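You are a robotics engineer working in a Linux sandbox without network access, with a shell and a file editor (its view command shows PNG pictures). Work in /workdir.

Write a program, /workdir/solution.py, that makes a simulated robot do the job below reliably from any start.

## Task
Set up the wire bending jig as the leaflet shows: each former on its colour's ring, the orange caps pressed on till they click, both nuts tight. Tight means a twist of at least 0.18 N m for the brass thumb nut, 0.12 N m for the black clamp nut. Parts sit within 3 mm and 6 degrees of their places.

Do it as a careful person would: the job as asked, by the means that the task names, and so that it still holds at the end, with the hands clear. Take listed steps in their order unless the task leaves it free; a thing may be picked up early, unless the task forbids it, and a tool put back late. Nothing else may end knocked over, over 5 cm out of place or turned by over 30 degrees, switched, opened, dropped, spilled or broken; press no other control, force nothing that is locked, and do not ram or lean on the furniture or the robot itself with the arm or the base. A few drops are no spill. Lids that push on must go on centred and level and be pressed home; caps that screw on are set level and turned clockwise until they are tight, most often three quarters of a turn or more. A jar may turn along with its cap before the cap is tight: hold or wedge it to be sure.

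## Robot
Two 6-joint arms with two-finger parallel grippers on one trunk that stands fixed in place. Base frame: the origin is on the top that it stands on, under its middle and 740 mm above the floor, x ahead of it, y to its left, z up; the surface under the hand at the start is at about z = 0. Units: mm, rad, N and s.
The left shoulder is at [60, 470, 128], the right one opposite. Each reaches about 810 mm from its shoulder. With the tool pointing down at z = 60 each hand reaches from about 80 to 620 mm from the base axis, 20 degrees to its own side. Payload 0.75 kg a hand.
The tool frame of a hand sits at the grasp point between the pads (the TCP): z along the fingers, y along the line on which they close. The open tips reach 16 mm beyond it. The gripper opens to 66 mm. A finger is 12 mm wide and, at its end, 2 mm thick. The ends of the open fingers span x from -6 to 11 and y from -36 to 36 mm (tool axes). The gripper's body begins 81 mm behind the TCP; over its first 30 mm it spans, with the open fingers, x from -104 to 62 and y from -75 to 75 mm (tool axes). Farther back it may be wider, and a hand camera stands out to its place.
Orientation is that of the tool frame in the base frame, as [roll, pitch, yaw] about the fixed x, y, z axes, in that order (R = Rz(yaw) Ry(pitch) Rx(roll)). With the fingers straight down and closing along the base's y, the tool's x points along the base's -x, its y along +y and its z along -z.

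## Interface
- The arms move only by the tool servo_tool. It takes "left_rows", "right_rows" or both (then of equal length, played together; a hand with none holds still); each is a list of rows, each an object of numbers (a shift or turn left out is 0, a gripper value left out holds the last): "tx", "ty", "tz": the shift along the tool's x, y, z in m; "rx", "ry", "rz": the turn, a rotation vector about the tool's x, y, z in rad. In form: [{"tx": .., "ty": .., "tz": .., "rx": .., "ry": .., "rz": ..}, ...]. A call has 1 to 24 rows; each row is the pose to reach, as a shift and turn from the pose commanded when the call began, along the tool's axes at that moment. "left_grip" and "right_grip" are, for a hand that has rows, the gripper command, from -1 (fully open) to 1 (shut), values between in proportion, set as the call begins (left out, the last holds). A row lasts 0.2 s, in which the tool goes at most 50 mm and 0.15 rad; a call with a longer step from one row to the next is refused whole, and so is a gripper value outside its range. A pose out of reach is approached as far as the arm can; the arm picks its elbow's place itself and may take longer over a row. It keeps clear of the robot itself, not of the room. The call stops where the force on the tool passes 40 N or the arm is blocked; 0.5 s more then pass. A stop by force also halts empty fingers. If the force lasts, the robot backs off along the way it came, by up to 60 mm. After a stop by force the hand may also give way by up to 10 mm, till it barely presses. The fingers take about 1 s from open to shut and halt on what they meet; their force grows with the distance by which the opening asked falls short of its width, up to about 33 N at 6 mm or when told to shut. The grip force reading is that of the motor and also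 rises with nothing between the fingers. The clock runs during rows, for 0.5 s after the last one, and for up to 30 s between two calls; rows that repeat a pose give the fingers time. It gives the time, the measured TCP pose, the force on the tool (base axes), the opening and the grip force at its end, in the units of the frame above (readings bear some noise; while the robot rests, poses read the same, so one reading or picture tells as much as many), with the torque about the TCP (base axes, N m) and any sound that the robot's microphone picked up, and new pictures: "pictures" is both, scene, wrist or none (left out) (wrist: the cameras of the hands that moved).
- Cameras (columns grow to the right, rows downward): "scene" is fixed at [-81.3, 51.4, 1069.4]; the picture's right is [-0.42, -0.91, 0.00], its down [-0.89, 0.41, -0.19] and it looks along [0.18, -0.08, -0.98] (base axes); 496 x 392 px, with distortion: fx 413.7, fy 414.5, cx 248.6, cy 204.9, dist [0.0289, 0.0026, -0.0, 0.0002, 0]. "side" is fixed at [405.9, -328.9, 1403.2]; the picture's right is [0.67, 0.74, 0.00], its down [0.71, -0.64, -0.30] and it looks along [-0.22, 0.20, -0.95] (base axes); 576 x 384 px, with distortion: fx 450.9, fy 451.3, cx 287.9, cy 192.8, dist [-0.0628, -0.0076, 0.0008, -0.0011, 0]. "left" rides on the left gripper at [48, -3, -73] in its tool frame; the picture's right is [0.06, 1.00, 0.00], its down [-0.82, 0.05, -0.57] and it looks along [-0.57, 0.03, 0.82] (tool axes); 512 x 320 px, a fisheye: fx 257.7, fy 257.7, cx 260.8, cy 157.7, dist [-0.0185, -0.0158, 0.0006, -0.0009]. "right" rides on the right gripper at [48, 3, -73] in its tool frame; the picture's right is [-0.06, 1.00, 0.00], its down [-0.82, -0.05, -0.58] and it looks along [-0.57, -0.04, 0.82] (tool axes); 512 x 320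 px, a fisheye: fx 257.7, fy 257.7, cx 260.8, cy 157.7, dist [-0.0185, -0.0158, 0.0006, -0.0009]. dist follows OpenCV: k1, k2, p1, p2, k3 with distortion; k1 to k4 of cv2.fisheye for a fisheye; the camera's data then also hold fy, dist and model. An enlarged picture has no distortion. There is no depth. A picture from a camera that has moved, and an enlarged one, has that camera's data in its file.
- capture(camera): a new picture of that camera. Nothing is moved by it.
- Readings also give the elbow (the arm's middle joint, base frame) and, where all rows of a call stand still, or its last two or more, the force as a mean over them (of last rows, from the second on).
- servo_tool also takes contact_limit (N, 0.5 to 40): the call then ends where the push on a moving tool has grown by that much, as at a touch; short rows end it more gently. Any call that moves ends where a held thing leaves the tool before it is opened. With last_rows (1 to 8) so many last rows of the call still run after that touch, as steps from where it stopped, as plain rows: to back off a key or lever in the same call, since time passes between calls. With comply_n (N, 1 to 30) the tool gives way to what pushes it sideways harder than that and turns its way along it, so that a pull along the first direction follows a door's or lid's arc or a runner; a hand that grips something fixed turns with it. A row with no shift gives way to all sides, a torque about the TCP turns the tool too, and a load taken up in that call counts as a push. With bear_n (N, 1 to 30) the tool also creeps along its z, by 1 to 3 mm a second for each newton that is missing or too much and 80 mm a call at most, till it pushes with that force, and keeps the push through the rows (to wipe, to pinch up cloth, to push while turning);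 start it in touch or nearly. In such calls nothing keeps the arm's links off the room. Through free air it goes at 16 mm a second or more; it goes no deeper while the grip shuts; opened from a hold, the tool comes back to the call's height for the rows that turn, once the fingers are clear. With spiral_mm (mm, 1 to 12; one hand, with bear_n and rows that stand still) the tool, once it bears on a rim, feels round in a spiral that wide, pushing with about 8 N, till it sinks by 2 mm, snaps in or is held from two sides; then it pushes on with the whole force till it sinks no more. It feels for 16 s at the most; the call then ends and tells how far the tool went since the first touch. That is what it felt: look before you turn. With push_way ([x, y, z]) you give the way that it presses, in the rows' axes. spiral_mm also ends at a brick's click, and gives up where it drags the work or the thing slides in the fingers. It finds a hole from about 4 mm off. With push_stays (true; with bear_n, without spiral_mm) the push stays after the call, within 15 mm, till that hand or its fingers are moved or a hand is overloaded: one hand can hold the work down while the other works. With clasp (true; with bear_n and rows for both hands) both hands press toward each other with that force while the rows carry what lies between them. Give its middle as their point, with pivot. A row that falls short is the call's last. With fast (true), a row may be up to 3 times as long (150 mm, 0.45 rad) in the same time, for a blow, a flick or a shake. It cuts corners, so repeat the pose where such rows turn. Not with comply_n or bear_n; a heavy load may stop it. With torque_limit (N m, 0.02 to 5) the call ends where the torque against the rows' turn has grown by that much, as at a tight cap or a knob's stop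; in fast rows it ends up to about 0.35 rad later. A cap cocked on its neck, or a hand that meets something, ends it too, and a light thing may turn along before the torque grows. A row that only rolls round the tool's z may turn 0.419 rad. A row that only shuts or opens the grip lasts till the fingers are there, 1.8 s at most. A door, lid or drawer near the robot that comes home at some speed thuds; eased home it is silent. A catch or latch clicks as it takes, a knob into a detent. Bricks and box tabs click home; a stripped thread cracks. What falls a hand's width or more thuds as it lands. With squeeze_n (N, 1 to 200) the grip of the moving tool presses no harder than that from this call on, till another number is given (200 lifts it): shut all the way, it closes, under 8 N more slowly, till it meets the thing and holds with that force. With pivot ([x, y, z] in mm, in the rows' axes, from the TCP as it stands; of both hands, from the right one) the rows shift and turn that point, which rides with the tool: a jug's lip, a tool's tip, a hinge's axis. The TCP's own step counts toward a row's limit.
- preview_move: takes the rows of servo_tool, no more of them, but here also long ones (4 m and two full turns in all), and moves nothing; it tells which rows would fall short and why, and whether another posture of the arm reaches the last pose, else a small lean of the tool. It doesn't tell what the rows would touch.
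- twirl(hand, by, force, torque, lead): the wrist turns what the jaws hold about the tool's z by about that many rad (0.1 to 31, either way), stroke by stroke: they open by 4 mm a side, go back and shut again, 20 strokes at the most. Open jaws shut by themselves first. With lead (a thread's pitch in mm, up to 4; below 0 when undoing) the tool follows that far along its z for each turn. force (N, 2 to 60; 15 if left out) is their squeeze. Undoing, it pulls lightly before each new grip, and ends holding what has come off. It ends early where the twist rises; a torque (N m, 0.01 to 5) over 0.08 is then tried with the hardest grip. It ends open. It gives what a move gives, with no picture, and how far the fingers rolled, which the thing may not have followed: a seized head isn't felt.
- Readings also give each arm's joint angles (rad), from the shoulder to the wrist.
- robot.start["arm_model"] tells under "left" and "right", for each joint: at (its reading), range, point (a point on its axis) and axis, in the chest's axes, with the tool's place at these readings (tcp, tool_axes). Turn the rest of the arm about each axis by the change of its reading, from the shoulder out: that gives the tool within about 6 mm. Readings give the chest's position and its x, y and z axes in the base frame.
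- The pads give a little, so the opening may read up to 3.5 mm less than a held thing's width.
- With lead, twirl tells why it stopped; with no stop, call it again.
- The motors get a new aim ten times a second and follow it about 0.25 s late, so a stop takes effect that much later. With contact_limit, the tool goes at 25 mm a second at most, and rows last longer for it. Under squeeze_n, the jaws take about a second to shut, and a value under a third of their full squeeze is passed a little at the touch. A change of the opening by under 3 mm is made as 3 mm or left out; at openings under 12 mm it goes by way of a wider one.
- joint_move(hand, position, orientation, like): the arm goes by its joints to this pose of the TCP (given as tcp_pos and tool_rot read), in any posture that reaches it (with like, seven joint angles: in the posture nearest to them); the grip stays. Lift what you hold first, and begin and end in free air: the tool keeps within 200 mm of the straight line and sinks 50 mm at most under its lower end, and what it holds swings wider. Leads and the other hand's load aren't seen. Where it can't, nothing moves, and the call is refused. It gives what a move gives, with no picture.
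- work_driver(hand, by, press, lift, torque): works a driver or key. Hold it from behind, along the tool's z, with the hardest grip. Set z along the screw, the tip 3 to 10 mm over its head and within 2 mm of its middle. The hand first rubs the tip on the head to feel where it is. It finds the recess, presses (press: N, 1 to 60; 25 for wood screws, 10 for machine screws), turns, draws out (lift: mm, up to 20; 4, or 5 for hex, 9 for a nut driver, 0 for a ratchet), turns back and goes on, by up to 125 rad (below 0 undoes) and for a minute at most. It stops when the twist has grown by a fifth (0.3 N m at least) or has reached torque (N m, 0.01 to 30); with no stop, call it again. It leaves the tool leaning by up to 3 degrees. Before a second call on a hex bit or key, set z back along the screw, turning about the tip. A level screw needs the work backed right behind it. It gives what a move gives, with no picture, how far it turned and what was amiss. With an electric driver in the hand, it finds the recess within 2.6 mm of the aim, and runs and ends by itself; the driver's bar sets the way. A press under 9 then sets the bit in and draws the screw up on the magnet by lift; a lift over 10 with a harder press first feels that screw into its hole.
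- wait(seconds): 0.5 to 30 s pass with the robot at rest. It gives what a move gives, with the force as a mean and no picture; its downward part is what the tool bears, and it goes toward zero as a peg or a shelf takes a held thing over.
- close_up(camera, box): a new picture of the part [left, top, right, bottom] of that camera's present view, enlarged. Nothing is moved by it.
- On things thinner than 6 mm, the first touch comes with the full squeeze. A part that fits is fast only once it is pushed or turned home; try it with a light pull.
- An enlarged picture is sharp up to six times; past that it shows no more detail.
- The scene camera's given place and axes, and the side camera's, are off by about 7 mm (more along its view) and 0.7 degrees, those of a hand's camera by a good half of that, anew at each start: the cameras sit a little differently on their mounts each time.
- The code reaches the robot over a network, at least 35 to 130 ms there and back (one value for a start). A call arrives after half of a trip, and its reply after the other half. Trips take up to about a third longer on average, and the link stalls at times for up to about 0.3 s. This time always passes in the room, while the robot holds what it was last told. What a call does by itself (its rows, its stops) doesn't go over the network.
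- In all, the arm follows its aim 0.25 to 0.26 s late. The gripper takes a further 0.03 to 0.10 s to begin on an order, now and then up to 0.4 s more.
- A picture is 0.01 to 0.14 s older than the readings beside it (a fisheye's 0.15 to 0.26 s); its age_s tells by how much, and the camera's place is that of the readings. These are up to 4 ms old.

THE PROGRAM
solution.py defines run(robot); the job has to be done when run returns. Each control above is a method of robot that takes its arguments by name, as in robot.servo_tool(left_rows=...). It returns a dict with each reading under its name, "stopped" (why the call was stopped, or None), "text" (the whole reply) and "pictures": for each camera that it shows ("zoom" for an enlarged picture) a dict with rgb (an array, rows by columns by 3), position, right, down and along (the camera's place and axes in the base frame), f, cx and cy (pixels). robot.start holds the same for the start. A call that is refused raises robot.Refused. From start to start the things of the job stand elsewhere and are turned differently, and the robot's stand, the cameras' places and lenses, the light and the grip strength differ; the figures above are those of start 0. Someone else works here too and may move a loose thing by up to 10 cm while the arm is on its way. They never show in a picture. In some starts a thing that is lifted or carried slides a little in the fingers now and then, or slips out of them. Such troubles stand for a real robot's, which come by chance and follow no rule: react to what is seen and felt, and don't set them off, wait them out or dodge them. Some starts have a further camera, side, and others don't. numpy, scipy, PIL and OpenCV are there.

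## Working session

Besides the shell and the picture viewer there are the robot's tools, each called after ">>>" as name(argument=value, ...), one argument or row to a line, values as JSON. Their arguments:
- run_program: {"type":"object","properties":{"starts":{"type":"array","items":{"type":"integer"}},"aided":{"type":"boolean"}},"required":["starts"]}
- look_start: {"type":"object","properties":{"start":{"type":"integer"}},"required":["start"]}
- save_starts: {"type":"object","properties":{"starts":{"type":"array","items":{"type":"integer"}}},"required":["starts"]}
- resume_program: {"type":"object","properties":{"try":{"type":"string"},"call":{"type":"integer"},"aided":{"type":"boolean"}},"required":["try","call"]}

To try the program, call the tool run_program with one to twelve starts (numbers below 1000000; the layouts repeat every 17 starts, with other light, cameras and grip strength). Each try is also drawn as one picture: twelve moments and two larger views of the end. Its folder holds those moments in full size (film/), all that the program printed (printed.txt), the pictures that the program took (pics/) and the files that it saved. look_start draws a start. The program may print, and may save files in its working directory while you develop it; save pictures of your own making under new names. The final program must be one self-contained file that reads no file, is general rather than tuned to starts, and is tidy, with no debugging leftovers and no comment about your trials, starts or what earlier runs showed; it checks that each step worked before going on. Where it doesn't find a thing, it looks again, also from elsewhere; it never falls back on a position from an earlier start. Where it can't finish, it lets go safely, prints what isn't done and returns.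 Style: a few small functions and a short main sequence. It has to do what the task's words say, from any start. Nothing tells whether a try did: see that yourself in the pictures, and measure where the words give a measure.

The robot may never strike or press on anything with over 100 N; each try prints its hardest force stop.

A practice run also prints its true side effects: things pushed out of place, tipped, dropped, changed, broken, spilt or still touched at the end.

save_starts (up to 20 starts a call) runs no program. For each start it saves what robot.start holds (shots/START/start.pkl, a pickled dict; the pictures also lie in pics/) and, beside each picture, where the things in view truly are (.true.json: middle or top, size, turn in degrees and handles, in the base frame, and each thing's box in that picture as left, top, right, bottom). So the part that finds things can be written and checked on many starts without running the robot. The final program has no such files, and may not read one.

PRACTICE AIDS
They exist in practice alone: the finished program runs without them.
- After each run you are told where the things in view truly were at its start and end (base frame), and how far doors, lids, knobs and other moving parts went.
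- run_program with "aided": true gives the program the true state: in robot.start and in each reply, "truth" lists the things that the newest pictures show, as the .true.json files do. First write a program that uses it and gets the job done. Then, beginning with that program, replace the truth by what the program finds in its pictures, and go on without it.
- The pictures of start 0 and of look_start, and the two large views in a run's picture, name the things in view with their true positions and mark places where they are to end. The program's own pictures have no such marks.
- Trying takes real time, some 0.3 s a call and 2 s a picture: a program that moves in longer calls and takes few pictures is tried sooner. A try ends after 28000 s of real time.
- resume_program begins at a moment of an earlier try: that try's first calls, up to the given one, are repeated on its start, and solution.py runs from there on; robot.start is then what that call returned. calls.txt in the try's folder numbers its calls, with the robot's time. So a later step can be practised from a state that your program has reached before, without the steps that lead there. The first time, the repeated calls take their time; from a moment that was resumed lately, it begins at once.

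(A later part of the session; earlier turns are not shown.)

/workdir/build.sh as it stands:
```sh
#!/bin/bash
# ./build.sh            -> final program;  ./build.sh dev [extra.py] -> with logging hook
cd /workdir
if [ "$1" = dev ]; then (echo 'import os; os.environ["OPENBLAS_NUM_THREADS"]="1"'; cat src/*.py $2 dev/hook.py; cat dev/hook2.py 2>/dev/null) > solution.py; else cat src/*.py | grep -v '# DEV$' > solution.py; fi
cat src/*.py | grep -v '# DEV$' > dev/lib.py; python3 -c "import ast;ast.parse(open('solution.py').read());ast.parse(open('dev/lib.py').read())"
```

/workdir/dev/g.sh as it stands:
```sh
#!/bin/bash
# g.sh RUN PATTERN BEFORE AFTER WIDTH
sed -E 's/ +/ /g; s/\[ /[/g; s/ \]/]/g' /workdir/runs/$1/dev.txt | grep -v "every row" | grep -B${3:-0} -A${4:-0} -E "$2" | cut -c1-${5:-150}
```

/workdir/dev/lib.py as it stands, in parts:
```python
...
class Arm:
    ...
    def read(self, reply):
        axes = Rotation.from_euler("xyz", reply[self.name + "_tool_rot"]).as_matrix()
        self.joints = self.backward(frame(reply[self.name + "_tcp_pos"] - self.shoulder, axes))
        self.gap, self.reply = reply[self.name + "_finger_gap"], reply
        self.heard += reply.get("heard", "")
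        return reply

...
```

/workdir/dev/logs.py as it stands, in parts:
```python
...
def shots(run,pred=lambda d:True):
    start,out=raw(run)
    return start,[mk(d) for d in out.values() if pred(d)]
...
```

>>> run_program(
  starts=[18,20,21,22,24,25,26,28,29,30,32,33],
  aided=true,
)

```text
start 18: the program ran to its end; ended at 166 s after 100 calls; force stops 0; side effects: none; picture: runs/018_start18/film.png
truly, at the start (base frame, mm): wire jig plate middle [230.0, -55.0, 35.0], turned -90.0 degrees; gold wire spool middle [318.0, 313.0, 25.0], turned -90.0 degrees; brown brake disc middle [320.0, 247.0, 15.0], turned -90.0 degrees; steel roller middle [263.0, 376.0, 7.0], turned 81.0 degrees; steel roller middle [170.0, 321.0, 12.0], turned 4.0 degrees; steel roller middle [262.0, 195.0, 17.0], turned -90.0 degrees; red former middle [360.0, -303.0, 17.0], turned -91.0 degrees; yellow former middle [316.0, -366.0, 20.0], turned -87.0 degrees; green former middle [337.0, -468.0, 16.0], turned -144.0 degrees; blue former middle [247.0, -297.0, 20.0], turned -87.0 degrees; purple former middle [379.0, -429.0, 10.0], turned -176.0 degrees; slotted wire guide middle [237.0, -485.0, 16.0], turned -16.0 degrees; brass thumb nut middle [320.0, 187.0, 18.0], turned -90.0 degrees; orange axle cap middle [331.0, 372.0, 8.0], turned 53.0 degrees; orange axle cap middle [376.0, 202.0, 9.0], turned -85.0 degrees; orange axle cap middle [219.0, 333.0, 18.0], turned -50.0 degrees
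truly, at the end (base frame, mm): wire jig plate middle [230.0, -55.0, 35.0], turned -90.0 degrees; gold wire spool middle [318.0, 313.0, 25.0], turned -90.0 degrees; brown brake disc middle [320.0, 247.0, 15.0], turned -90.0 degrees; steel roller middle [263.0, 376.0, 7.0], turned 81.0 degrees; steel roller middle [170.0, 321.0, 12.0], turned 4.0 degrees; steel roller middle [262.0, 195.0, 17.0], turned -90.0 degrees; red former middle [360.0, -303.0, 17.0], turned -91.0 degrees; yellow former middle [316.0, -366.0, 20.0], turned -87.0 degrees; green former middle [337.0, -468.0, 16.0], turned -144.0 degrees; blue former middle [247.0, -297.0, 20.0], turned -87.0 degrees; purple former middle [379.0, -429.0, 10.0], turned -176.0 degrees; slotted wire guide middle [237.0, -485.0, 16.0], turned -16.0 degrees; brass thumb nut middle [320.0, 187.0, 18.0], turned -90.0 degrees; orange axle cap middle [331.0, 372.0, 8.0], turned 53.0 degrees; orange axle cap middle [376.0, 202.0, 9.0], turned -85.0 degrees; orange axle cap middle [219.0, 333.0, 18.0], turned -50.0 degrees
Trying the black clamp nut again: the fingers did not get round it.
CRASH ine 1261, in carry
    hold = measure_hold(arm, kind, held, [0], (0.8, 0.8, 0.3))
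  File "solution.py", line 1242, in measure_hold
    D('hold',score,(pose-held)[:3,3]); LOG.put('held',(LOG.k,kind.name,inv(arm.pose)@pose,inv(hold)))  # DEV
                                                                                              ^^^^
NameError: name 'hold' is not defined. Did you mean: 'held'?

real 159 cpu 24 pics 40

start 20: the program ran to its end; ended at 118 s after 77 calls; force stops 0; side effects: none; picture: runs/018_start20/film.png
truly, at the start (base frame, mm): wire jig plate middle [280.0, -105.0, 35.0], turned -90.0 degrees; gold wire spool middle [368.0, 263.0, 25.0], turned -90.0 degrees; brown brake disc middle [224.0, 315.0, 11.0], turned -130.0 degrees; steel roller middle [293.0, 326.0, 7.0], turned -62.0 degrees; steel roller middle [387.0, 325.0, 7.0], turned 65.0 degrees; steel roller middle [312.0, 145.0, 17.0], turned -90.0 degrees; red former middle [370.0, -353.0, 20.0], turned -90.0 degrees; yellow former middle [245.0, -537.0, 10.0], turned 108.0 degrees; green former middle [341.0, -527.0, 16.0], turned 10.0 degrees; blue former middle [429.0, -329.0, 10.0], turned -107.0 degrees; purple former middle [357.0, -439.0, 20.0], turned 59.0 degrees; slotted wire guide middle [260.0, -380.0, 26.0], turned 0.0 degrees; brass thumb nut middle [431.0, 259.0, 8.0], turned 177.0 degrees; orange axle cap middle [260.0, 265.0, 18.0], turned -90.0 degrees; orange axle cap middle [407.0, 208.0, 18.0], turned -129.0 degrees; orange axle cap middle [431.0, 149.0, 8.0], turned 175.0 degrees
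truly, at the end (base frame, mm): wire jig plate middle [280.0, -105.0, 35.0], turned -90.0 degrees; gold wire spool middle [368.0, 263.0, 25.0], turned -90.0 degrees; brown brake disc middle [224.0, 315.0, 11.0], turned -130.0 degrees; steel roller middle [293.0, 326.0, 7.0], turned -62.0 degrees; steel roller middle [387.0, 325.0, 7.0], turned 65.0 degrees; steel roller middle [312.0, 145.0, 17.0], turned -90.0 degrees; red former middle [370.0, -353.0, 20.0], turned -90.0 degrees; yellow former middle [245.0, -537.0, 10.0], turned 108.0 degrees; green former middle [341.0, -527.0, 16.0], turned 10.0 degrees; blue former middle [429.0, -329.0, 10.0], turned -107.0 degrees; purple former middle [357.0, -439.0, 20.0], turned 59.0 degrees; slotted wire guide middle [260.0, -380.0, 26.0], turned 0.0 degrees; brass thumb nut middle [431.0, 259.0, 8.0], turned 177.0 degrees; orange axle cap middle [260.0, 265.0, 18.0], turned -90.0 degrees; orange axle cap middle [407.0, 208.0, 18.0], turned -129.0 degrees; orange axle cap middle [431.0, 149.0, 8.0], turned 175.0 degrees
CRASH ine 1261, in carry
    hold = measure_hold(arm, kind, held, [0], (0.8, 0.8, 0.3))
  File "solution.py", line 1242, in measure_hold
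    D('hold',score,(pose-held)[:3,3]); LOG.put('held',(LOG.k,kind.name,inv(arm.pose)@pose,inv(hold)))  # DEV
                                                                                              ^^^^
NameError: name 'hold' is not defined. Did you mean: 'held'?

real 128 cpu 12 pics 35

start 21: the program ran to its end; ended at 212 s after 129 calls; force stops 0; side effects: none; picture: runs/018_start21/film.png
truly, at the start (base frame, mm): wire jig plate middle [280.0, -5.0, 35.0], turned -90.0 degrees; gold wire spool middle [398.0, 423.0, 21.0], turned 74.0 degrees; brown brake disc middle [370.0, 297.0, 15.0], turned -90.0 degrees; steel roller middle [214.0, 411.0, 7.0], turned -97.0 degrees; steel roller middle [313.0, 381.0, 17.0], turned 91.0 degrees; steel roller middle [312.0, 245.0, 17.0], turned -90.0 degrees; red former middle [428.0, -284.0, 16.0], turned -5.0 degrees; yellow former middle [372.0, -323.0, 20.0], turned -90.0 degrees; green former middle [418.0, -392.0, 17.0], turned 127.0 degrees; blue former middle [308.0, -250.0, 20.0], turned -90.0 degrees; purple former middle [367.0, -431.0, 10.0], turned 114.0 degrees; slotted wire guide middle [372.0, -180.0, 7.0], turned 82.0 degrees; brass thumb nut middle [370.0, 237.0, 18.0], turned -90.0 degrees; orange axle cap middle [217.0, 371.0, 8.0], turned -113.0 degrees; orange axle cap middle [260.0, 305.0, 18.0], turned -90.0 degrees; orange axle cap middle [434.0, 304.0, 8.0], turned -67.0 degrees
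truly, at the end (base frame, mm): wire jig plate middle [280.0, -5.0, 35.0], turned -90.0 degrees; gold wire spool middle [398.0, 423.0, 21.0], turned 74.0 degrees; brown brake disc middle [370.0, 297.0, 15.0], turned -90.0 degrees; steel roller middle [214.0, 411.0, 7.0], turned -97.0 degrees; steel roller middle [313.0, 381.0, 17.0], turned 91.0 degrees; steel roller middle [312.0, 245.0, 17.0], turned -90.0 degrees; red former middle [428.0, -284.0, 16.0], turned -5.0 degrees; yellow former middle [372.0, -323.0, 20.0], turned -90.0 degrees; green former middle [418.0, -392.0, 17.0], turned 127.0 degrees; blue former middle [308.0, -250.0, 20.0], turned -90.0 degrees; purple former middle [367.0, -431.0, 10.0], turned 114.0 degrees; slotted wire guide middle [372.0, -180.0, 7.0], turned 82.0 degrees; brass thumb nut middle [370.0, 237.0, 18.0], turned -90.0 degrees; orange axle cap middle [217.0, 371.0, 8.0], turned -113.0 degrees; orange axle cap middle [260.0, 305.0, 18.0], turned -90.0 degrees; orange axle cap middle [434.0, 304.0, 8.0], turned -67.0 degrees
CRASH ine 1261, in carry
    hold = measure_hold(arm, kind, held, [0], (0.8, 0.8, 0.3))
  File "solution.py", line 1242, in measure_hold
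    D('hold',score,(pose-held)[:3,3]); LOG.put('held',(LOG.k,kind.name,inv(arm.pose)@pose,inv(hold)))  # DEV
                                                                                              ^^^^
NameError: name 'hold' is not defined. Did you mean: 'held'?

real 193 cpu 27 pics 58

start 22: the program ran to its end; ended at 121 s after 81 calls; force stops 0; side effects: none; picture: runs/018_start22/film.png
truly, at the start (base frame, mm): wire jig plate middle [230.0, -5.0, 35.0], turned -90.0 degrees; gold wire spool middle [373.0, 393.0, 22.0], turned 89.0 degrees; brown brake disc middle [320.0, 297.0, 15.0], turned -90.0 degrees; steel roller middle [207.0, 415.0, 13.0], turned 89.0 degrees; steel roller middle [262.0, 305.0, 17.0], turned -90.0 degrees; steel roller middle [265.0, 400.0, 17.0], turned 90.0 degrees; red former middle [372.0, -235.0, 17.0], turned -116.0 degrees; yellow former middle [322.0, -323.0, 20.0], turned -90.0 degrees; green former middle [373.0, -437.0, 10.0], turned 21.0 degrees; blue former middle [258.0, -250.0, 20.0], turned -90.0 degrees; purple former middle [383.0, -359.0, 9.0], turned 95.0 degrees; slotted wire guide middle [370.0, -308.0, 16.0], turned 6.0 degrees; brass thumb nut middle [381.0, 243.0, 8.0], turned -169.0 degrees; orange axle cap middle [210.0, 365.0, 18.0], turned -90.0 degrees; orange axle cap middle [320.0, 188.0, 9.0], turned -4.0 degrees; orange axle cap middle [210.0, 245.0, 18.0], turned -90.0 degrees
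truly, at the end (base frame, mm): wire jig plate middle [230.0, -5.0, 35.0], turned -90.0 degrees; gold wire spool middle [373.0, 393.0, 22.0], turned 89.0 degrees; brown brake disc middle [320.0, 297.0, 15.0], turned -90.0 degrees; steel roller middle [207.0, 415.0, 13.0], turned 89.0 degrees; steel roller middle [262.0, 305.0, 17.0], turned -90.0 degrees; steel roller middle [265.0, 400.0, 17.0], turned 90.0 degrees; red former middle [372.0, -235.0, 17.0], turned -116.0 degrees; yellow former middle [322.0, -323.0, 20.0], turned -90.0 degrees; green former middle [373.0, -437.0, 10.0], turned 21.0 degrees; blue former middle [258.0, -250.0, 20.0], turned -90.0 degrees; purple former middle [383.0, -359.0, 9.0], turned 95.0 degrees; slotted wire guide middle [370.0, -308.0, 16.0], turned 6.0 degrees; brass thumb nut middle [381.0, 243.0, 8.0], turned -169.0 degrees; orange axle cap middle [210.0, 365.0, 18.0], turned -90.0 degrees; orange axle cap middle [320.0, 188.0, 9.0], turned -4.0 degrees; orange axle cap middle [210.0, 245.0, 18.0], turned -90.0 degrees
CRASH ine 1261, in carry
    hold = measure_hold(arm, kind, held, [0], (0.8, 0.8, 0.3))
  File "solution.py", line 1242, in measure_hold
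    D('hold',score,(pose-held)[:3,3]); LOG.put('held',(LOG.k,kind.name,inv(arm.pose)@pose,inv(hold)))  # DEV
                                                                                              ^^^^
NameError: name 'hold' is not defined. Did you mean: 'held'?

real 131 cpu 10 pics 35

start 24: the program ran to its end; ended at 117 s after 78 calls; force stops 0; side effects: none; picture: runs/018_start24/film.png
truly, at the start (base frame, mm): wire jig plate middle [230.0, -105.0, 35.0], turned -90.0 degrees; gold wire spool middle [318.0, 263.0, 25.0], turned -90.0 degrees; brown brake disc middle [378.0, 191.0, 5.0], turned 8.0 degrees; steel roller middle [252.0, 303.0, 17.0], turned -141.0 degrees; steel roller middle [375.0, 283.0, 7.0], turned 117.0 degrees; steel roller middle [262.0, 145.0, 17.0], turned -90.0 degrees; red former middle [366.0, -328.0, 18.0], turned 159.0 degrees; yellow former middle [377.0, -420.0, 15.0], turned 129.0 degrees; green former middle [371.0, -480.0, 16.0], turned 75.0 degrees; blue former middle [258.0, -350.0, 20.0], turned -90.0 degrees; purple former middle [317.0, -490.0, 20.0], turned -1.0 degrees; slotted wire guide middle [210.0, -380.0, 26.0], turned 0.0 degrees; brass thumb nut middle [367.0, 131.0, 14.0], turned -25.0 degrees; orange axle cap middle [209.0, 294.0, 18.0], turned -44.0 degrees; orange axle cap middle [166.0, 320.0, 8.0], turned 31.0 degrees; orange axle cap middle [210.0, 145.0, 18.0], turned -90.0 degrees
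truly, at the end (base frame, mm): wire jig plate middle [230.0, -105.0, 35.0], turned -90.0 degrees; gold wire spool middle [318.0, 263.0, 25.0], turned -90.0 degrees; brown brake disc middle [378.0, 191.0, 5.0], turned 8.0 degrees; steel roller middle [252.0, 303.0, 17.0], turned -141.0 degrees; steel roller middle [375.0, 283.0, 7.0], turned 117.0 degrees; steel roller middle [262.0, 145.0, 17.0], turned -90.0 degrees; red former middle [366.0, -328.0, 18.0], turned 159.0 degrees; yellow former middle [377.0, -420.0, 15.0], turned 129.0 degrees; green former middle [371.0, -480.0, 16.0], turned 75.0 degrees; blue former middle [258.0, -350.0, 20.0], turned -90.0 degrees; purple former middle [317.0, -490.0, 20.0], turned -1.0 degrees; slotted wire guide middle [210.0, -380.0, 26.0], turned 0.0 degrees; brass thumb nut middle [367.0, 131.0, 14.0], turned -25.0 degrees; orange axle cap middle [209.0, 294.0, 18.0], turned -44.0 degrees; orange axle cap middle [166.0, 320.0, 8.0], turned 31.0 degrees; orange axle cap middle [210.0, 145.0, 18.0], turned -90.0 degrees
CRASH ine 1261, in carry
    hold = measure_hold(arm, kind, held, [0], (0.8, 0.8, 0.3))
  File "solution.py", line 1242, in measure_hold
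    D('hold',score,(pose-held)[:3,3]); LOG.put('held',(LOG.k,kind.name,inv(arm.pose)@pose,inv(hold)))  # DEV
                                                                                              ^^^^
NameError: name 'hold' is not defined. Did you mean: 'held'?

real 123 cpu 12 pics 35

start 25: the program ran to its end; ended at 124 s after 78 calls; force stops 0; side effects: none; picture: runs/018_start25/film.png
truly, at the start (base frame, mm): wire jig plate middle [230.0, -5.0, 35.0], turned -90.0 degrees; gold wire spool middle [318.0, 363.0, 25.0], turned -90.0 degrees; brown brake disc middle [320.0, 297.0, 15.0], turned -90.0 degrees; steel roller middle [198.0, 421.0, 7.0], turned 161.0 degrees; steel roller middle [262.0, 385.0, 17.0], turned 6.0 degrees; steel roller middle [366.0, 200.0, 13.0], turned -19.0 degrees; red former middle [365.0, -194.0, 17.0], turned 64.0 degrees; yellow former middle [214.0, -427.0, 10.0], turned -5.0 degrees; green former middle [378.0, -397.0, 15.0], turned -50.0 degrees; blue former middle [316.0, -294.0, 20.0], turned -126.0 degrees; purple former middle [302.0, -391.0, 20.0], turned 53.0 degrees; slotted wire guide middle [397.0, -314.0, 7.0], turned -45.0 degrees; brass thumb nut middle [320.0, 237.0, 18.0], turned -90.0 degrees; orange axle cap middle [210.0, 365.0, 18.0], turned -90.0 degrees; orange axle cap middle [259.0, 426.0, 8.0], turned 47.0 degrees; orange axle cap middle [210.0, 245.0, 18.0], turned -90.0 degrees
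truly, at the end (base frame, mm): wire jig plate middle [230.0, -5.0, 35.0], turned -90.0 degrees; gold wire spool middle [318.0, 363.0, 25.0], turned -90.0 degrees; brown brake disc middle [320.0, 297.0, 15.0], turned -90.0 degrees; steel roller middle [198.0, 421.0, 7.0], turned 161.0 degrees; steel roller middle [262.0, 385.0, 17.0], turned 6.0 degrees; steel roller middle [366.0, 200.0, 13.0], turned -19.0 degrees; red former middle [365.0, -194.0, 17.0], turned 64.0 degrees; yellow former middle [214.0, -427.0, 10.0], turned -5.0 degrees; green former middle [378.0, -397.0, 15.0], turned -50.0 degrees; blue former middle [316.0, -294.0, 20.0], turned -126.0 degrees; purple former middle [302.0, -391.0, 20.0], turned 53.0 degrees; slotted wire guide middle [397.0, -314.0, 7.0], turned -45.0 degrees; brass thumb nut middle [320.0, 237.0, 18.0], turned -90.0 degrees; orange axle cap middle [210.0, 365.0, 18.0], turned -90.0 degrees; orange axle cap middle [259.0, 426.0, 8.0], turned 47.0 degrees; orange axle cap middle [210.0, 245.0, 18.0], turned -90.0 degrees
CRASH ine 1261, in carry
    hold = measure_hold(arm, kind, held, [0], (0.8, 0.8, 0.3))
  File "solution.py", line 1242, in measure_hold
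    D('hold',score,(pose-held)[:3,3]); LOG.put('held',(LOG.k,kind.name,inv(arm.pose)@pose,inv(hold)))  # DEV
                                                                                              ^^^^
NameError: name 'hold' is not defined. Did you mean: 'held'?

real 138 cpu 13 pics 35

start 26: the program ran to its end; ended at 121 s after 78 calls; force stops 0; side effects: none; picture: runs/018_start26/film.png
truly, at the start (base frame, mm): wire jig plate middle [230.0, -105.0, 35.0], turned -90.0 degrees; gold wire spool middle [318.0, 263.0, 25.0], turned -90.0 degrees; brown brake disc middle [377.0, 97.0, 5.0], turned -159.0 degrees; steel roller middle [262.0, 265.0, 17.0], turned -90.0 degrees; steel roller middle [337.0, 320.0, 7.0], turned 14.0 degrees; steel roller middle [328.0, 161.0, 17.0], turned -2.0 degrees; red former middle [317.0, -351.0, 20.0], turned -86.0 degrees; yellow former middle [326.0, -475.0, 20.0], turned -69.0 degrees; green former middle [308.0, -532.0, 10.0], turned -158.0 degrees; blue former middle [254.0, -353.0, 20.0], turned -86.0 degrees; purple former middle [385.0, -345.0, 9.0], turned 90.0 degrees; slotted wire guide middle [185.0, -559.0, 7.0], turned -21.0 degrees; brass thumb nut middle [229.0, 317.0, 10.0], turned 172.0 degrees; orange axle cap middle [137.0, 305.0, 9.0], turned 81.0 degrees; orange axle cap middle [379.0, 144.0, 8.0], turned -1.0 degrees; orange axle cap middle [381.0, 182.0, 8.0], turned 126.0 degrees
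truly, at the end (base frame, mm): wire jig plate middle [230.0, -105.0, 35.0], turned -90.0 degrees; gold wire spool middle [318.0, 263.0, 25.0], turned -90.0 degrees; brown brake disc middle [377.0, 97.0, 5.0], turned -159.0 degrees; steel roller middle [262.0, 265.0, 17.0], turned -90.0 degrees; steel roller middle [337.0, 320.0, 7.0], turned 14.0 degrees; steel roller middle [328.0, 161.0, 17.0], turned -2.0 degrees; red former middle [317.0, -351.0, 20.0], turned -86.0 degrees; yellow former middle [326.0, -475.0, 20.0], turned -69.0 degrees; green former middle [308.0, -532.0, 10.0], turned -158.0 degrees; blue former middle [254.0, -353.0, 20.0], turned -86.0 degrees; purple former middle [385.0, -345.0, 9.0], turned 90.0 degrees; slotted wire guide middle [185.0, -559.0, 7.0], turned -21.0 degrees; brass thumb nut middle [229.0, 317.0, 10.0], turned 172.0 degrees; orange axle cap middle [137.0, 305.0, 9.0], turned 81.0 degrees; orange axle cap middle [379.0, 144.0, 8.0], turned -1.0 degrees; orange axle cap middle [381.0, 182.0, 8.0], turned 126.0 degrees
CRASH ine 1261, in carry
    hold = measure_hold(arm, kind, held, [0], (0.8, 0.8, 0.3))
  File "solution.py", line 1242, in measure_hold
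    D('hold',score,(pose-held)[:3,3]); LOG.put('held',(LOG.k,kind.name,inv(arm.pose)@pose,inv(hold)))  # DEV
                                                                                              ^^^^
NameError: name 'hold' is not defined. Did you mean: 'held'?

real 128 cpu 13 pics 35

start 28: the program ran to its end; ended at 120 s after 79 calls; force stops 0; side effects: none; picture: runs/018_start28/film.png
truly, at the start (base frame, mm): wire jig plate middle [230.0, -5.0, 35.0], turned -90.0 degrees; gold wire spool middle [265.0, 396.0, 25.0], turned -13.0 degrees; brown brake disc middle [320.0, 297.0, 15.0], turned -90.0 degrees; steel roller middle [378.0, 390.0, 7.0], turned -81.0 degrees; steel roller middle [370.0, 251.0, 12.0], turned 62.0 degrees; steel roller middle [349.0, 192.0, 7.0], turned -146.0 degrees; red former middle [320.0, -253.0, 20.0], turned -90.0 degrees; yellow former middle [270.0, -436.0, 10.0], turned -70.0 degrees; green former middle [378.0, -396.0, 10.0], turned -122.0 degrees; blue former middle [373.0, -291.0, 10.0], turned 28.0 degrees; purple former middle [345.0, -197.0, 10.0], turned 32.0 degrees; slotted wire guide middle [181.0, -447.0, 7.0], turned 0.0 degrees; brass thumb nut middle [371.0, 303.0, 10.0], turned -14.0 degrees; orange axle cap middle [210.0, 365.0, 18.0], turned -90.0 degrees; orange axle cap middle [164.0, 402.0, 9.0], turned -101.0 degrees; orange axle cap middle [210.0, 245.0, 18.0], turned -90.0 degrees
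truly, at the end (base frame, mm): wire jig plate middle [230.0, -5.0, 35.0], turned -90.0 degrees; gold wire spool middle [265.0, 396.0, 25.0], turned -13.0 degrees; brown brake disc middle [320.0, 297.0, 15.0], turned -90.0 degrees; steel roller middle [378.0, 390.0, 7.0], turned -81.0 degrees; steel roller middle [370.0, 251.0, 12.0], turned 62.0 degrees; steel roller middle [349.0, 192.0, 7.0], turned -146.0 degrees; red former middle [320.0, -253.0, 20.0], turned -90.0 degrees; yellow former middle [270.0, -436.0, 10.0], turned -70.0 degrees; green former middle [378.0, -396.0, 10.0], turned -122.0 degrees; blue former middle [373.0, -291.0, 10.0], turned 28.0 degrees; purple former middle [345.0, -197.0, 10.0], turned 32.0 degrees; slotted wire guide middle [181.0, -447.0, 7.0], turned 0.0 degrees; brass thumb nut middle [371.0, 303.0, 10.0], turned -14.0 degrees; orange axle cap middle [210.0, 365.0, 18.0], turned -90.0 degrees; orange axle cap middle [164.0, 402.0, 9.0], turned -101.0 degrees; orange axle cap middle [210.0, 245.0, 18.0], turned -90.0 degrees
CRASH ine 1261, in carry
    hold = measure_hold(arm, kind, held, [0], (0.8, 0.8, 0.3))
  File "solution.py", line 1242, in measure_hold
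    D('hold',score,(pose-held)[:3,3]); LOG.put('held',(LOG.k,kind.name,inv(arm.pose)@pose,inv(hold)))  # DEV
                                                                                              ^^^^
NameError: name 'hold' is not defined. Did you mean: 'held'?

real 133 cpu 12 pics 35

start 29: the program ran to its end; ended at 116 s after 77 calls; force stops 0; side effects: none; picture: runs/018_start29/film.png
truly, at the start (base frame, mm): wire jig plate middle [330.0, -5.0, 35.0], turned -90.0 degrees; gold wire spool middle [470.0, 397.0, 23.0], turned -36.0 degrees; brown brake disc middle [420.0, 297.0, 15.0], turned -90.0 degrees; steel roller middle [397.0, 398.0, 17.0], turned -143.0 degrees; steel roller middle [421.0, 220.0, 17.0], turned 9.0 degrees; steel roller middle [362.0, 245.0, 17.0], turned -90.0 degrees; red former middle [259.0, -430.0, 10.0], turned 137.0 degrees; yellow former middle [361.0, -434.0, 10.0], turned 108.0 degrees; green former middle [412.0, -271.0, 20.0], turned 0.0 degrees; blue former middle [358.0, -250.0, 20.0], turned -90.0 degrees; purple former middle [470.0, -261.0, 10.0], turned -37.0 degrees; slotted wire guide middle [310.0, -280.0, 26.0], turned 0.0 degrees; brass thumb nut middle [471.0, 195.0, 8.0], turned -152.0 degrees; orange axle cap middle [311.0, 429.0, 8.0], turned 148.0 degrees; orange axle cap middle [478.0, 320.0, 8.0], turned 52.0 degrees; orange axle cap middle [260.0, 423.0, 8.0], turned -180.0 degrees
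truly, at the end (base frame, mm): wire jig plate middle [330.0, -5.0, 35.0], turned -90.0 degrees; gold wire spool middle [470.0, 397.0, 23.0], turned -36.0 degrees; brown brake disc middle [420.0, 297.0, 15.0], turned -90.0 degrees; steel roller middle [397.0, 398.0, 17.0], turned -143.0 degrees; steel roller middle [421.0, 220.0, 17.0], turned 9.0 degrees; steel roller middle [362.0, 245.0, 17.0], turned -90.0 degrees; red former middle [259.0, -430.0, 10.0], turned 137.0 degrees; yellow former middle [361.0, -434.0, 10.0], turned 108.0 degrees; green former middle [412.0, -271.0, 20.0], turned 0.0 degrees; blue former middle [358.0, -250.0, 20.0], turned -90.0 degrees; purple former middle [470.0, -261.0, 10.0], turned -37.0 degrees; slotted wire guide middle [310.0, -280.0, 26.0], turned 0.0 degrees; brass thumb nut middle [471.0, 195.0, 8.0], turned -152.0 degrees; orange axle cap middle [311.0, 429.0, 8.0], turned 148.0 degrees; orange axle cap middle [478.0, 320.0, 8.0], turned 52.0 degrees; orange axle cap middle [260.0, 423.0, 8.0], turned -180.0 degrees
CRASH ine 1261, in carry
    hold = measure_hold(arm, kind, held, [0], (0.8, 0.8, 0.3))
  File "solution.py", line 1242, in measure_hold
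    D('hold',score,(pose-held)[:3,3]); LOG.put('held',(LOG.k,kind.name,inv(arm.pose)@pose,inv(hold)))  # DEV
                                                                                              ^^^^
NameError: name 'hold' is not defined. Did you mean: 'held'?

real 126 cpu 10 pics 35

start 30: the program ran to its end; ended at 119 s after 77 calls; force stops 0; side effects: none; picture: runs/018_start30/film.png
truly, at the start (base frame, mm): wire jig plate middle [280.0, -105.0, 35.0], turned -90.0 degrees; gold wire spool middle [426.0, 309.0, 21.0], turned 158.0 degrees; brown brake disc middle [418.0, 195.0, 12.0], turned 163.0 degrees; steel roller middle [333.0, 289.0, 17.0], turned -24.0 degrees; steel roller middle [390.0, 248.0, 17.0], turned -166.0 degrees; steel roller middle [312.0, 145.0, 17.0], turned -90.0 degrees; red former middle [430.0, -298.0, 10.0], turned 138.0 degrees; yellow former middle [366.0, -460.0, 20.0], turned -178.0 degrees; green former middle [421.0, -486.0, 16.0], turned -75.0 degrees; blue former middle [423.0, -426.0, 15.0], turned -100.0 degrees; purple former middle [359.0, -410.0, 20.0], turned 179.0 degrees; slotted wire guide middle [305.0, -533.0, 16.0], turned 122.0 degrees; brass thumb nut middle [269.0, 327.0, 8.0], turned 89.0 degrees; orange axle cap middle [212.0, 300.0, 8.0], turned -108.0 degrees; orange axle cap middle [375.0, 123.0, 18.0], turned -84.0 degrees; orange axle cap middle [435.0, 116.0, 8.0], turned -63.0 degrees
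truly, at the end (base frame, mm): wire jig plate middle [280.0, -105.0, 35.0], turned -90.0 degrees; gold wire spool middle [426.0, 309.0, 21.0], turned 158.0 degrees; brown brake disc middle [418.0, 195.0, 12.0], turned 163.0 degrees; steel roller middle [333.0, 289.0, 17.0], turned -24.0 degrees; steel roller middle [390.0, 248.0, 17.0], turned -166.0 degrees; steel roller middle [312.0, 145.0, 17.0], turned -90.0 degrees; red former middle [430.0, -298.0, 10.0], turned 138.0 degrees; yellow former middle [366.0, -460.0, 20.0], turned -178.0 degrees; green former middle [421.0, -486.0, 16.0], turned -75.0 degrees; blue former middle [423.0, -426.0, 15.0], turned -100.0 degrees; purple former middle [359.0, -410.0, 20.0], turned 179.0 degrees; slotted wire guide middle [305.0, -533.0, 16.0], turned 122.0 degrees; brass thumb nut middle [269.0, 327.0, 8.0], turned 89.0 degrees; orange axle cap middle [212.0, 300.0, 8.0], turned -108.0 degrees; orange axle cap middle [375.0, 123.0, 18.0], turned -84.0 degrees; orange axle cap middle [435.0, 116.0, 8.0], turned -63.0 degrees
CRASH ine 1261, in carry
    hold = measure_hold(arm, kind, held, [0], (0.8, 0.8, 0.3))
  File "solution.py", line 1242, in measure_hold
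    D('hold',score,(pose-held)[:3,3]); LOG.put('held',(LOG.k,kind.name,inv(arm.pose)@pose,inv(hold)))  # DEV
                                                                                              ^^^^
NameError: name 'hold' is not defined. Did you mean: 'held'?

real 130 cpu 12 pics 35

start 32: the program ran to its end; ended at 4480 s after 2446 calls; force stops 0; side effects: none; picture: runs/018_start32/film.png
truly, at the start (base frame, mm): wire jig plate middle [330.0, -5.0, 35.0], turned -90.0 degrees; gold wire spool middle [448.0, 415.0, 23.0], turned 147.0 degrees; brown brake disc middle [432.0, 267.0, 15.0], turned 80.0 degrees; steel roller middle [350.0, 364.0, 17.0], turned -86.0 degrees; steel roller middle [263.0, 408.0, 12.0], turned -135.0 degrees; steel roller middle [359.0, 245.0, 17.0], turned -86.0 degrees; red former middle [469.0, -328.0, 17.0], turned 100.0 degrees; yellow former middle [415.0, -436.0, 10.0], turned 154.0 degrees; green former middle [479.0, -417.0, 10.0], turned 162.0 degrees; blue former middle [273.0, -432.0, 10.0], turned 94.0 degrees; purple former middle [404.0, -317.0, 20.0], turned -49.0 degrees; slotted wire guide middle [450.0, -271.0, 26.0], turned -136.0 degrees; brass thumb nut middle [469.0, 213.0, 12.0], turned -19.0 degrees; orange axle cap middle [298.0, 360.0, 18.0], turned -86.0 degrees; orange axle cap middle [307.0, 397.0, 18.0], turned 10.0 degrees; orange axle cap middle [346.0, 403.0, 18.0], turned -80.0 degrees
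truly, at the end (base frame, mm): wire jig plate middle [330.0, -5.0, 35.0], turned -90.0 degrees; gold wire spool middle [448.0, 415.0, 23.0], turned 147.0 degrees; brown brake disc middle [432.0, 267.0, 15.0], turned 80.0 degrees; steel roller middle [350.0, 364.0, 17.0], turned -86.0 degrees; steel roller middle [263.0, 408.0, 12.0], turned -135.0 degrees; steel roller middle [360.0, 244.0, 17.0], turned -86.0 degrees; red former middle [469.0, -328.0, 17.0], turned 100.0 degrees; yellow former middle [415.0, -436.0, 10.0], turned 154.0 degrees; green former middle [479.0, -417.0, 10.0], turned 162.0 degrees; blue former middle [273.0, -432.0, 10.0], turned 94.0 degrees; purple former middle [404.0, -317.0, 20.0], turned -49.0 degrees; slotted wire guide middle [450.0, -271.0, 26.0], turned -136.0 degrees; brass thumb nut middle [469.0, 213.0, 12.0], turned -19.0 degrees; orange axle cap middle [298.0, 360.0, 18.0], turned -86.0 degrees; orange axle cap middle [307.0, 397.0, 18.0], turned 10.0 degrees; orange axle cap middle [346.0, 403.0, 18.0], turned -80.0 degrees
Trying the black clamp nut again: no black clamp nut was found.
Trying the black clamp nut again: no black clamp nut was found.
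Trying the black clamp nut again: no black clamp nut was found.
Trying the black clamp nut again: no black clamp nut was found.
Trying the black clamp nut again: no black clamp nut was found.
Trying the black clamp nut again: no black clamp nut was found.
Trying the black clamp nut again: no black clamp nut was found.
Trying the black clamp nut again: no black clamp nut was found.
Trying the black clamp nut again: no black clamp nut was found.
Trying the black clamp nut again: no black clamp nut was found.
GIVEN UP the black clamp nut could not be fitted
Trying the slotted wire guide again: no slotted wire guide was found.
Trying the slotted wire guide again: no slotted wire guide was found.
Trying the slotted wire guide again: no slotted wire guide was found.
Trying the slotted wire guide again: no slotted wire guide was found.
Trying the slotted wire guide again: no slotted wire guide was found.
Trying the slotted wire guide again: no slotted wire guide was found.
Trying the slotted wire guide again: no slotted wire guide was found.
Trying the slotted wire guide again: no slotted wire guide was found.
Trying the slotted wire guide again: no slotted wire guide was found.
Trying the slotted wire guide again: no slotted wire guide was found.
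GIVEN UP the slotted wire guide could not be fitted
CRASH ine 1261, in carry
    hold = measure_hold(arm, kind, held, [0], (0.8, 0.8, 0.3))
  File "solution.py", line 1242, in measure_hold
    D('hold',score,(pose-held)[:3,3]); LOG.put('held',(LOG.k,kind.name,inv(arm.pose)@pose,inv(hold)))  # DEV
                                                                                              ^^^^
NameError: name 'hold' is not defined. Did you mean: 'held'?

real 3506 cpu 695 pics 1158

start 33: the program ran to its end; ended at 113 s after 77 calls; force stops 0; side effects: none; picture: runs/018_start33/film.png
truly, at the start (base frame, mm): wire jig plate middle [330.0, -5.0, 35.0], turned -90.0 degrees; gold wire spool middle [417.0, 411.0, 23.0], turned 100.0 degrees; brown brake disc middle [415.0, 293.0, 15.0], turned -87.0 degrees; steel roller middle [468.0, 231.0, 13.0], turned -87.0 degrees; steel roller middle [357.0, 298.0, 17.0], turned -87.0 degrees; steel roller middle [452.0, 184.0, 7.0], turned 53.0 degrees; red former middle [453.0, -203.0, 17.0], turned 101.0 degrees; yellow former middle [326.0, -427.0, 16.0], turned -140.0 degrees; green former middle [392.0, -423.0, 17.0], turned -91.0 degrees; blue former middle [478.0, -411.0, 10.0], turned -15.0 degrees; purple former middle [268.0, -420.0, 10.0], turned 173.0 degrees; slotted wire guide middle [310.0, -280.0, 26.0], turned 0.0 degrees; brass thumb nut middle [274.0, 376.0, 18.0], turned -23.0 degrees; orange axle cap middle [311.0, 429.0, 8.0], turned -158.0 degrees; orange axle cap middle [481.0, 281.0, 8.0], turned 83.0 degrees; orange axle cap middle [479.0, 342.0, 8.0], turned -95.0 degrees
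truly, at the end (base frame, mm): wire jig plate middle [330.0, -5.0, 35.0], turned -90.0 degrees; gold wire spool middle [417.0, 411.0, 23.0], turned 100.0 degrees; brown brake disc middle [415.0, 293.0, 15.0], turned -87.0 degrees; steel roller middle [468.0, 231.0, 13.0], turned -87.0 degrees; steel roller middle [357.0, 298.0, 17.0], turned -87.0 degrees; steel roller middle [452.0, 184.0, 7.0], turned 53.0 degrees; red former middle [453.0, -203.0, 17.0], turned 101.0 degrees; yellow former middle [326.0, -427.0, 16.0], turned -140.0 degrees; green former middle [392.0, -423.0, 17.0], turned -91.0 degrees; blue former middle [478.0, -411.0, 10.0], turned -15.0 degrees; purple former middle [268.0, -420.0, 10.0], turned 173.0 degrees; slotted wire guide middle [310.0, -280.0, 26.0], turned 0.0 degrees; brass thumb nut middle [274.0, 376.0, 18.0], turned -23.0 degrees; orange axle cap middle [311.0, 429.0, 8.0], turned -158.0 degrees; orange axle cap middle [481.0, 281.0, 8.0], turned 83.0 degrees; orange axle cap middle [479.0, 342.0, 8.0], turned -95.0 degrees
CRASH ine 1261, in carry
    hold = measure_hold(arm, kind, held, [0], (0.8, 0.8, 0.3))
  File "solution.py", line 1242, in measure_hold
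    D('hold',score,(pose-held)[:3,3]); LOG.put('held',(LOG.k,kind.name,inv(arm.pose)@pose,inv(hold)))  # DEV
                                                                                              ^^^^
NameError: name 'hold' is not defined. Did you mean: 'held'?

real 120 cpu 9 pics 35
```

```bash
cd /workdir && cat > dev/names.py <<'E'
import symtable,sys,builtins
for f in sys.argv[1:]:
    top=symtable.symtable(open(f).read(),f,'exec'); G={s.get_name() for s in top.get_symbols() if s.is_assigned() or s.is_imported() or s.is_namespace()}|{'LOG'}; used=set()
    def walk(t):
        for s in t.get_symbols():
            if s.is_referenced() and (s.is_global() or t is top):
                used.add(s.get_name())
                if s.get_name() not in G and not hasattr(builtins,s.get_name()): print('UNDEFINED',f,t.get_name(),s.get_name())
        for c in t.get_children(): walk(c)
    walk(top)
    if 'lib' in f and G-used-{'run','LOG'}: print('unused',G-used-{'run','LOG'})
E
echo 'python3 dev/names.py solution.py dev/lib.py' >> build.sh; ./build.sh dev
sed -i "s/inv(arm.pose)@pose,inv(hold)))/inv(arm.pose)@pose,inv(arm.pose)@held))/" src/h_job.py; ./build.sh dev
dev/g.sh 018_start32 "." 0 0 260 | head -36; dev/g.sh 018_start21 "survey|locate|part" 0 0 260 | head
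```

```text
UNDEFINED solution.py measure_hold hold
[3 6s #1] plate 1.99 [-0.28 -1.89 -6.14 -0.73 0.99 0.39]
[7 10s #3] mount [-1.06 -4.01 -5.92 0. -0. -0.02]
[9 12s #4] plate 0.33 [-5.71 -2.03 2.98 0.03 -0.15 0.27]
[11 15s #5] plate 0.72 [-0.15 0.32 0.61 0.41 -0.34 0.12]
[13 18s #6] plate 0.38 [0.14 0.59 0.33 -0.1 0.14 -0.21]
[15 22s #7] plate 0.47 [0.78 1.31 0.31 -0.26 -0.06 -0.12]
[17 26s #8] plate 0.63 [0.43 0.63 0.04 0.06 -0.02 0.01]
[19 29s #9] plate 1.24 [-0.25 -0.58 0.36 -0.09 0.04 -0.06]
[21 32s #10] plate 2.14 [-1.35 -0.87 -0.5 -0.12 0.23 -0.15]
[23 34s #11] plate 2.72 [-1.87 -1.29 0.32 -0.04 0.06 -0.07]
[26 42s #12] plate 2.1 [-3.21 -2.01 2.45 -0.93 1.09 2.18]
[30 46s #14] mount [-6.42 6.46 6.92 -0. -0.01 0.02]
[32 48s #15] plate 0.27 [7.96 4.58 -4.85 0.5 -0.01 0.15]
[34 51s #16] plate 0.6 [0.63 0.64 -0.9 0.15 -0.12 0.13]
[36 54s #17] plate 0.32 [1.38 -0.5 -0.06 -0.05 -0.16 -0.11]
[38 58s #18] plate 0.42 [0.36 -0.78 -0.25 -0.32 0.37 0.14]
[40 62s #19] plate 0.51 [1.04 0.54 0.04 0.14 -0.47 -0.09]
[42 66s #20] plate 0.69 [-0.08 0.63 0.71 -0.06 -0.02 0.12]
[44 68s #21] plate 1.81 [0.13 0.11 0.83 0.11 0.01 -0.04]
[46 70s #22] plate 1.93 [0.96 1.35 0.35 0.51 0.02 0.]
[46 70s #22] ===== black clamp nut
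[64 91s #31] survey [('red fo', 138, -323, 0.41), ('purple', 74, -312, 0.39), ('blue f', -57, -427, 0.37), ('yellow', 85, -431, 0.36), ('green ', 148, -411, 0.27), ('slotte', 119, -267, 0.24), ('black ', 65, -179, 0.23)] hints [('black ', -62, -180, 0.16)]
[68 103s #33] locate black clamp nut [67.56 -178.93 11.58] 0.13
[68 103s #33] locate slotted wire guide [63.45 -180.89 28.87] 0.11
[72 111s #35] locate black clamp nut [-57.4 -181.45 16.22] 0.13
[72 111s #35] locate slotted wire guide [-57.43 -180.16 14.61] 0.16
[76 121s #37] locate black clamp nut [120.27 -263.71 11.97] 0.1
[76 121s #37] locate slotted wire guide [119.49 -264.89 26.01] 0.3
[100 158s #48] survey [('red fo', 138, -323, 0.41), ('purple', 74, -312, 0.39), ('blue f', -57, -427, 0.37), ('yellow', 85, -431, 0.36), ('green ', 148, -411, 0.27), ('slotte', 119, -265, 0.3), ('black ', 56, -179, 0.18), ('gold w', -39, 157, 0.16), ('steel ',
[105 174s #50] locate black clamp nut [59.98 -176.08 28.65] 0.12
[105 174s #50] locate slotted wire guide [53.78 -175.6 29.08] 0.13
[109 182s #52] locate black clamp nut [16.7 -179.89 6.73] 0.12
[109 182s #52] locate slotted wire guide [12.79 -185.1 37.46] 0.13
[124 207s #59] survey [('red fo', 138, -323, 0.41), ('purple', 74, -312, 0.39), ('blue f', -57, -427, 0.37), ('yellow', 85, -431, 0.36), ('green ', 148, -411, 0.27), ('slotte', 119, -265, 0.3), ('gold w', -39, 157, 0.16), ('steel ', -46, -178, 0.15), ('brass '
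[143 232s #68] survey [('red fo', 138, -323, 0.41), ('purple', 74, -312, 0.39), ('blue f', -57, -427, 0.37), ('yellow', 85, -431, 0.36), ('green ', 148, -411, 0.27), ('slotte', 119, -265, 0.3), ('steel ', -46, -178, 0.15), ('steel ', 19, -179, 0.32), ('steel '
[147 242s #70] locate black clamp nut [-67.32 415.19 15.17] 0.14
[64 91s #31] survey [('blue f', 28, -245, 0.47), ('purple', 86, -425, 0.46), ('red fo', 148, -279, 0.42), ('green ', 138, -386, 0.38), ('yellow', 92, -318, 0.29), ('black ', 92, -182, 0.25)] hints [('black ', 35, -416, 0.17)]
[68 105s #33] locate black clamp nut [91.48 -184.12 14.43] 0.21
[72 113s #35] locate black clamp nut [33.92 -409.2 27.27] 0.14
[72 113s #35] locate slotted wire guide [38.67 -405.37 22.53] 0.14
[94 146s #45] survey [('blue f', 28, -245, 0.47), ('purple', 86, -425, 0.46), ('red fo', 148, -279, 0.42), ('green ', 138, -386, 0.38), ('yellow', 92, -318, 0.29), ('gold w', 189, 115, 0.25), ('steel ', 193, 70, 0.23), ('steel ', -33, -171, 0.18), ('slotte', 9
[99 165s #47] locate black clamp nut [95.14 -170.14 8.58] 0.16
[113 187s #54] survey [('blue f', 28, -245, 0.47), ('purple', 86, -425, 0.46), ('red fo', 148, -279, 0.42), ('green ', 138, -386, 0.38), ('yellow', 92, -318, 0.29), ('gold w', 189, 115, 0.25), ('steel ', 193, 70, 0.23), ('steel ', -33, -171, 0.18), ('steel ', 
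[117 196s #56] locate slotted wire guide [37.13 -405.75 14.08] 0.13
[117 196s #56] part black clamp nut [34.81 -401.08 17.08] 0 0.43 TRUE
--
```

```bash
cd /workdir/dev && cat vw.py show.py; python3 - <<'E'
from logs import *; from show import grid
import cv2
st,sh=shots('018_start32',lambda d:d['k'] in (23,24,25,26,27,28,29,30,31))
ims=[s.data['rgb'][:,:,::-1] for s in sh]
cv2.imwrite('v.png',np.vstack([np.hstack(ims[i:i+3]) for i in (0,3,6)]))
st,sh=shots('018_start32',lambda d:d['k'] in (36,37)); st,s2=shots('018_start21',lambda d:d['k'] in (32,33,34,35,55,56))
ims=[cv2.resize(s.data['rgb'][:,:,::-1],(320,320),interpolation=cv2.INTER_AREA) for s in sh+s2]
cv2.imwrite('v2.png',np.vstack([np.hstack(ims[i:i+4]) for i in (0,4)]))
E
```

```text
import sys; sys.path.insert(0,'/workdir/dev')
from logs import *; from show import grid
run=sys.argv[1]; ks=[int(a) for a in sys.argv[2].split(',')]
st,sh=shots(run,lambda d:d['k'] in ks)
ims=[]
for s in sh:
    im=np.uint8(np.clip(s.rgb,0,1)**float(sys.argv[3] if len(sys.argv)>3 else 1)*255).copy()
    if im.shape[0]!=512: im=np.pad(im,((96,96),(0,0),(0,0)))
    cv2.putText(im,str(s.k),(5,25),0,.8,(255,255,0),2); ims.append(im)
n=len(ims); c=min(n,3 if n<=6 else 4); grid(ims,c,(1400//c if c>2 else 512,)*2)
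import cv2,numpy as np
def grid(ims,cols=4,size=None,fn='/workdir/dev/v.png'):
    size=size or (ims[0].shape[1],ims[0].shape[0])
    ims=[cv2.resize(np.ascontiguousarray(i),size,interpolation=cv2.INTER_AREA) for i in ims]; ims+=[ims[0]*0]*(-len(ims)%cols)
    cv2.imwrite(fn,np.vstack([np.hstack(ims[i:i+cols]) for i in range(0,len(ims),cols)])[:,:,::-1])
```

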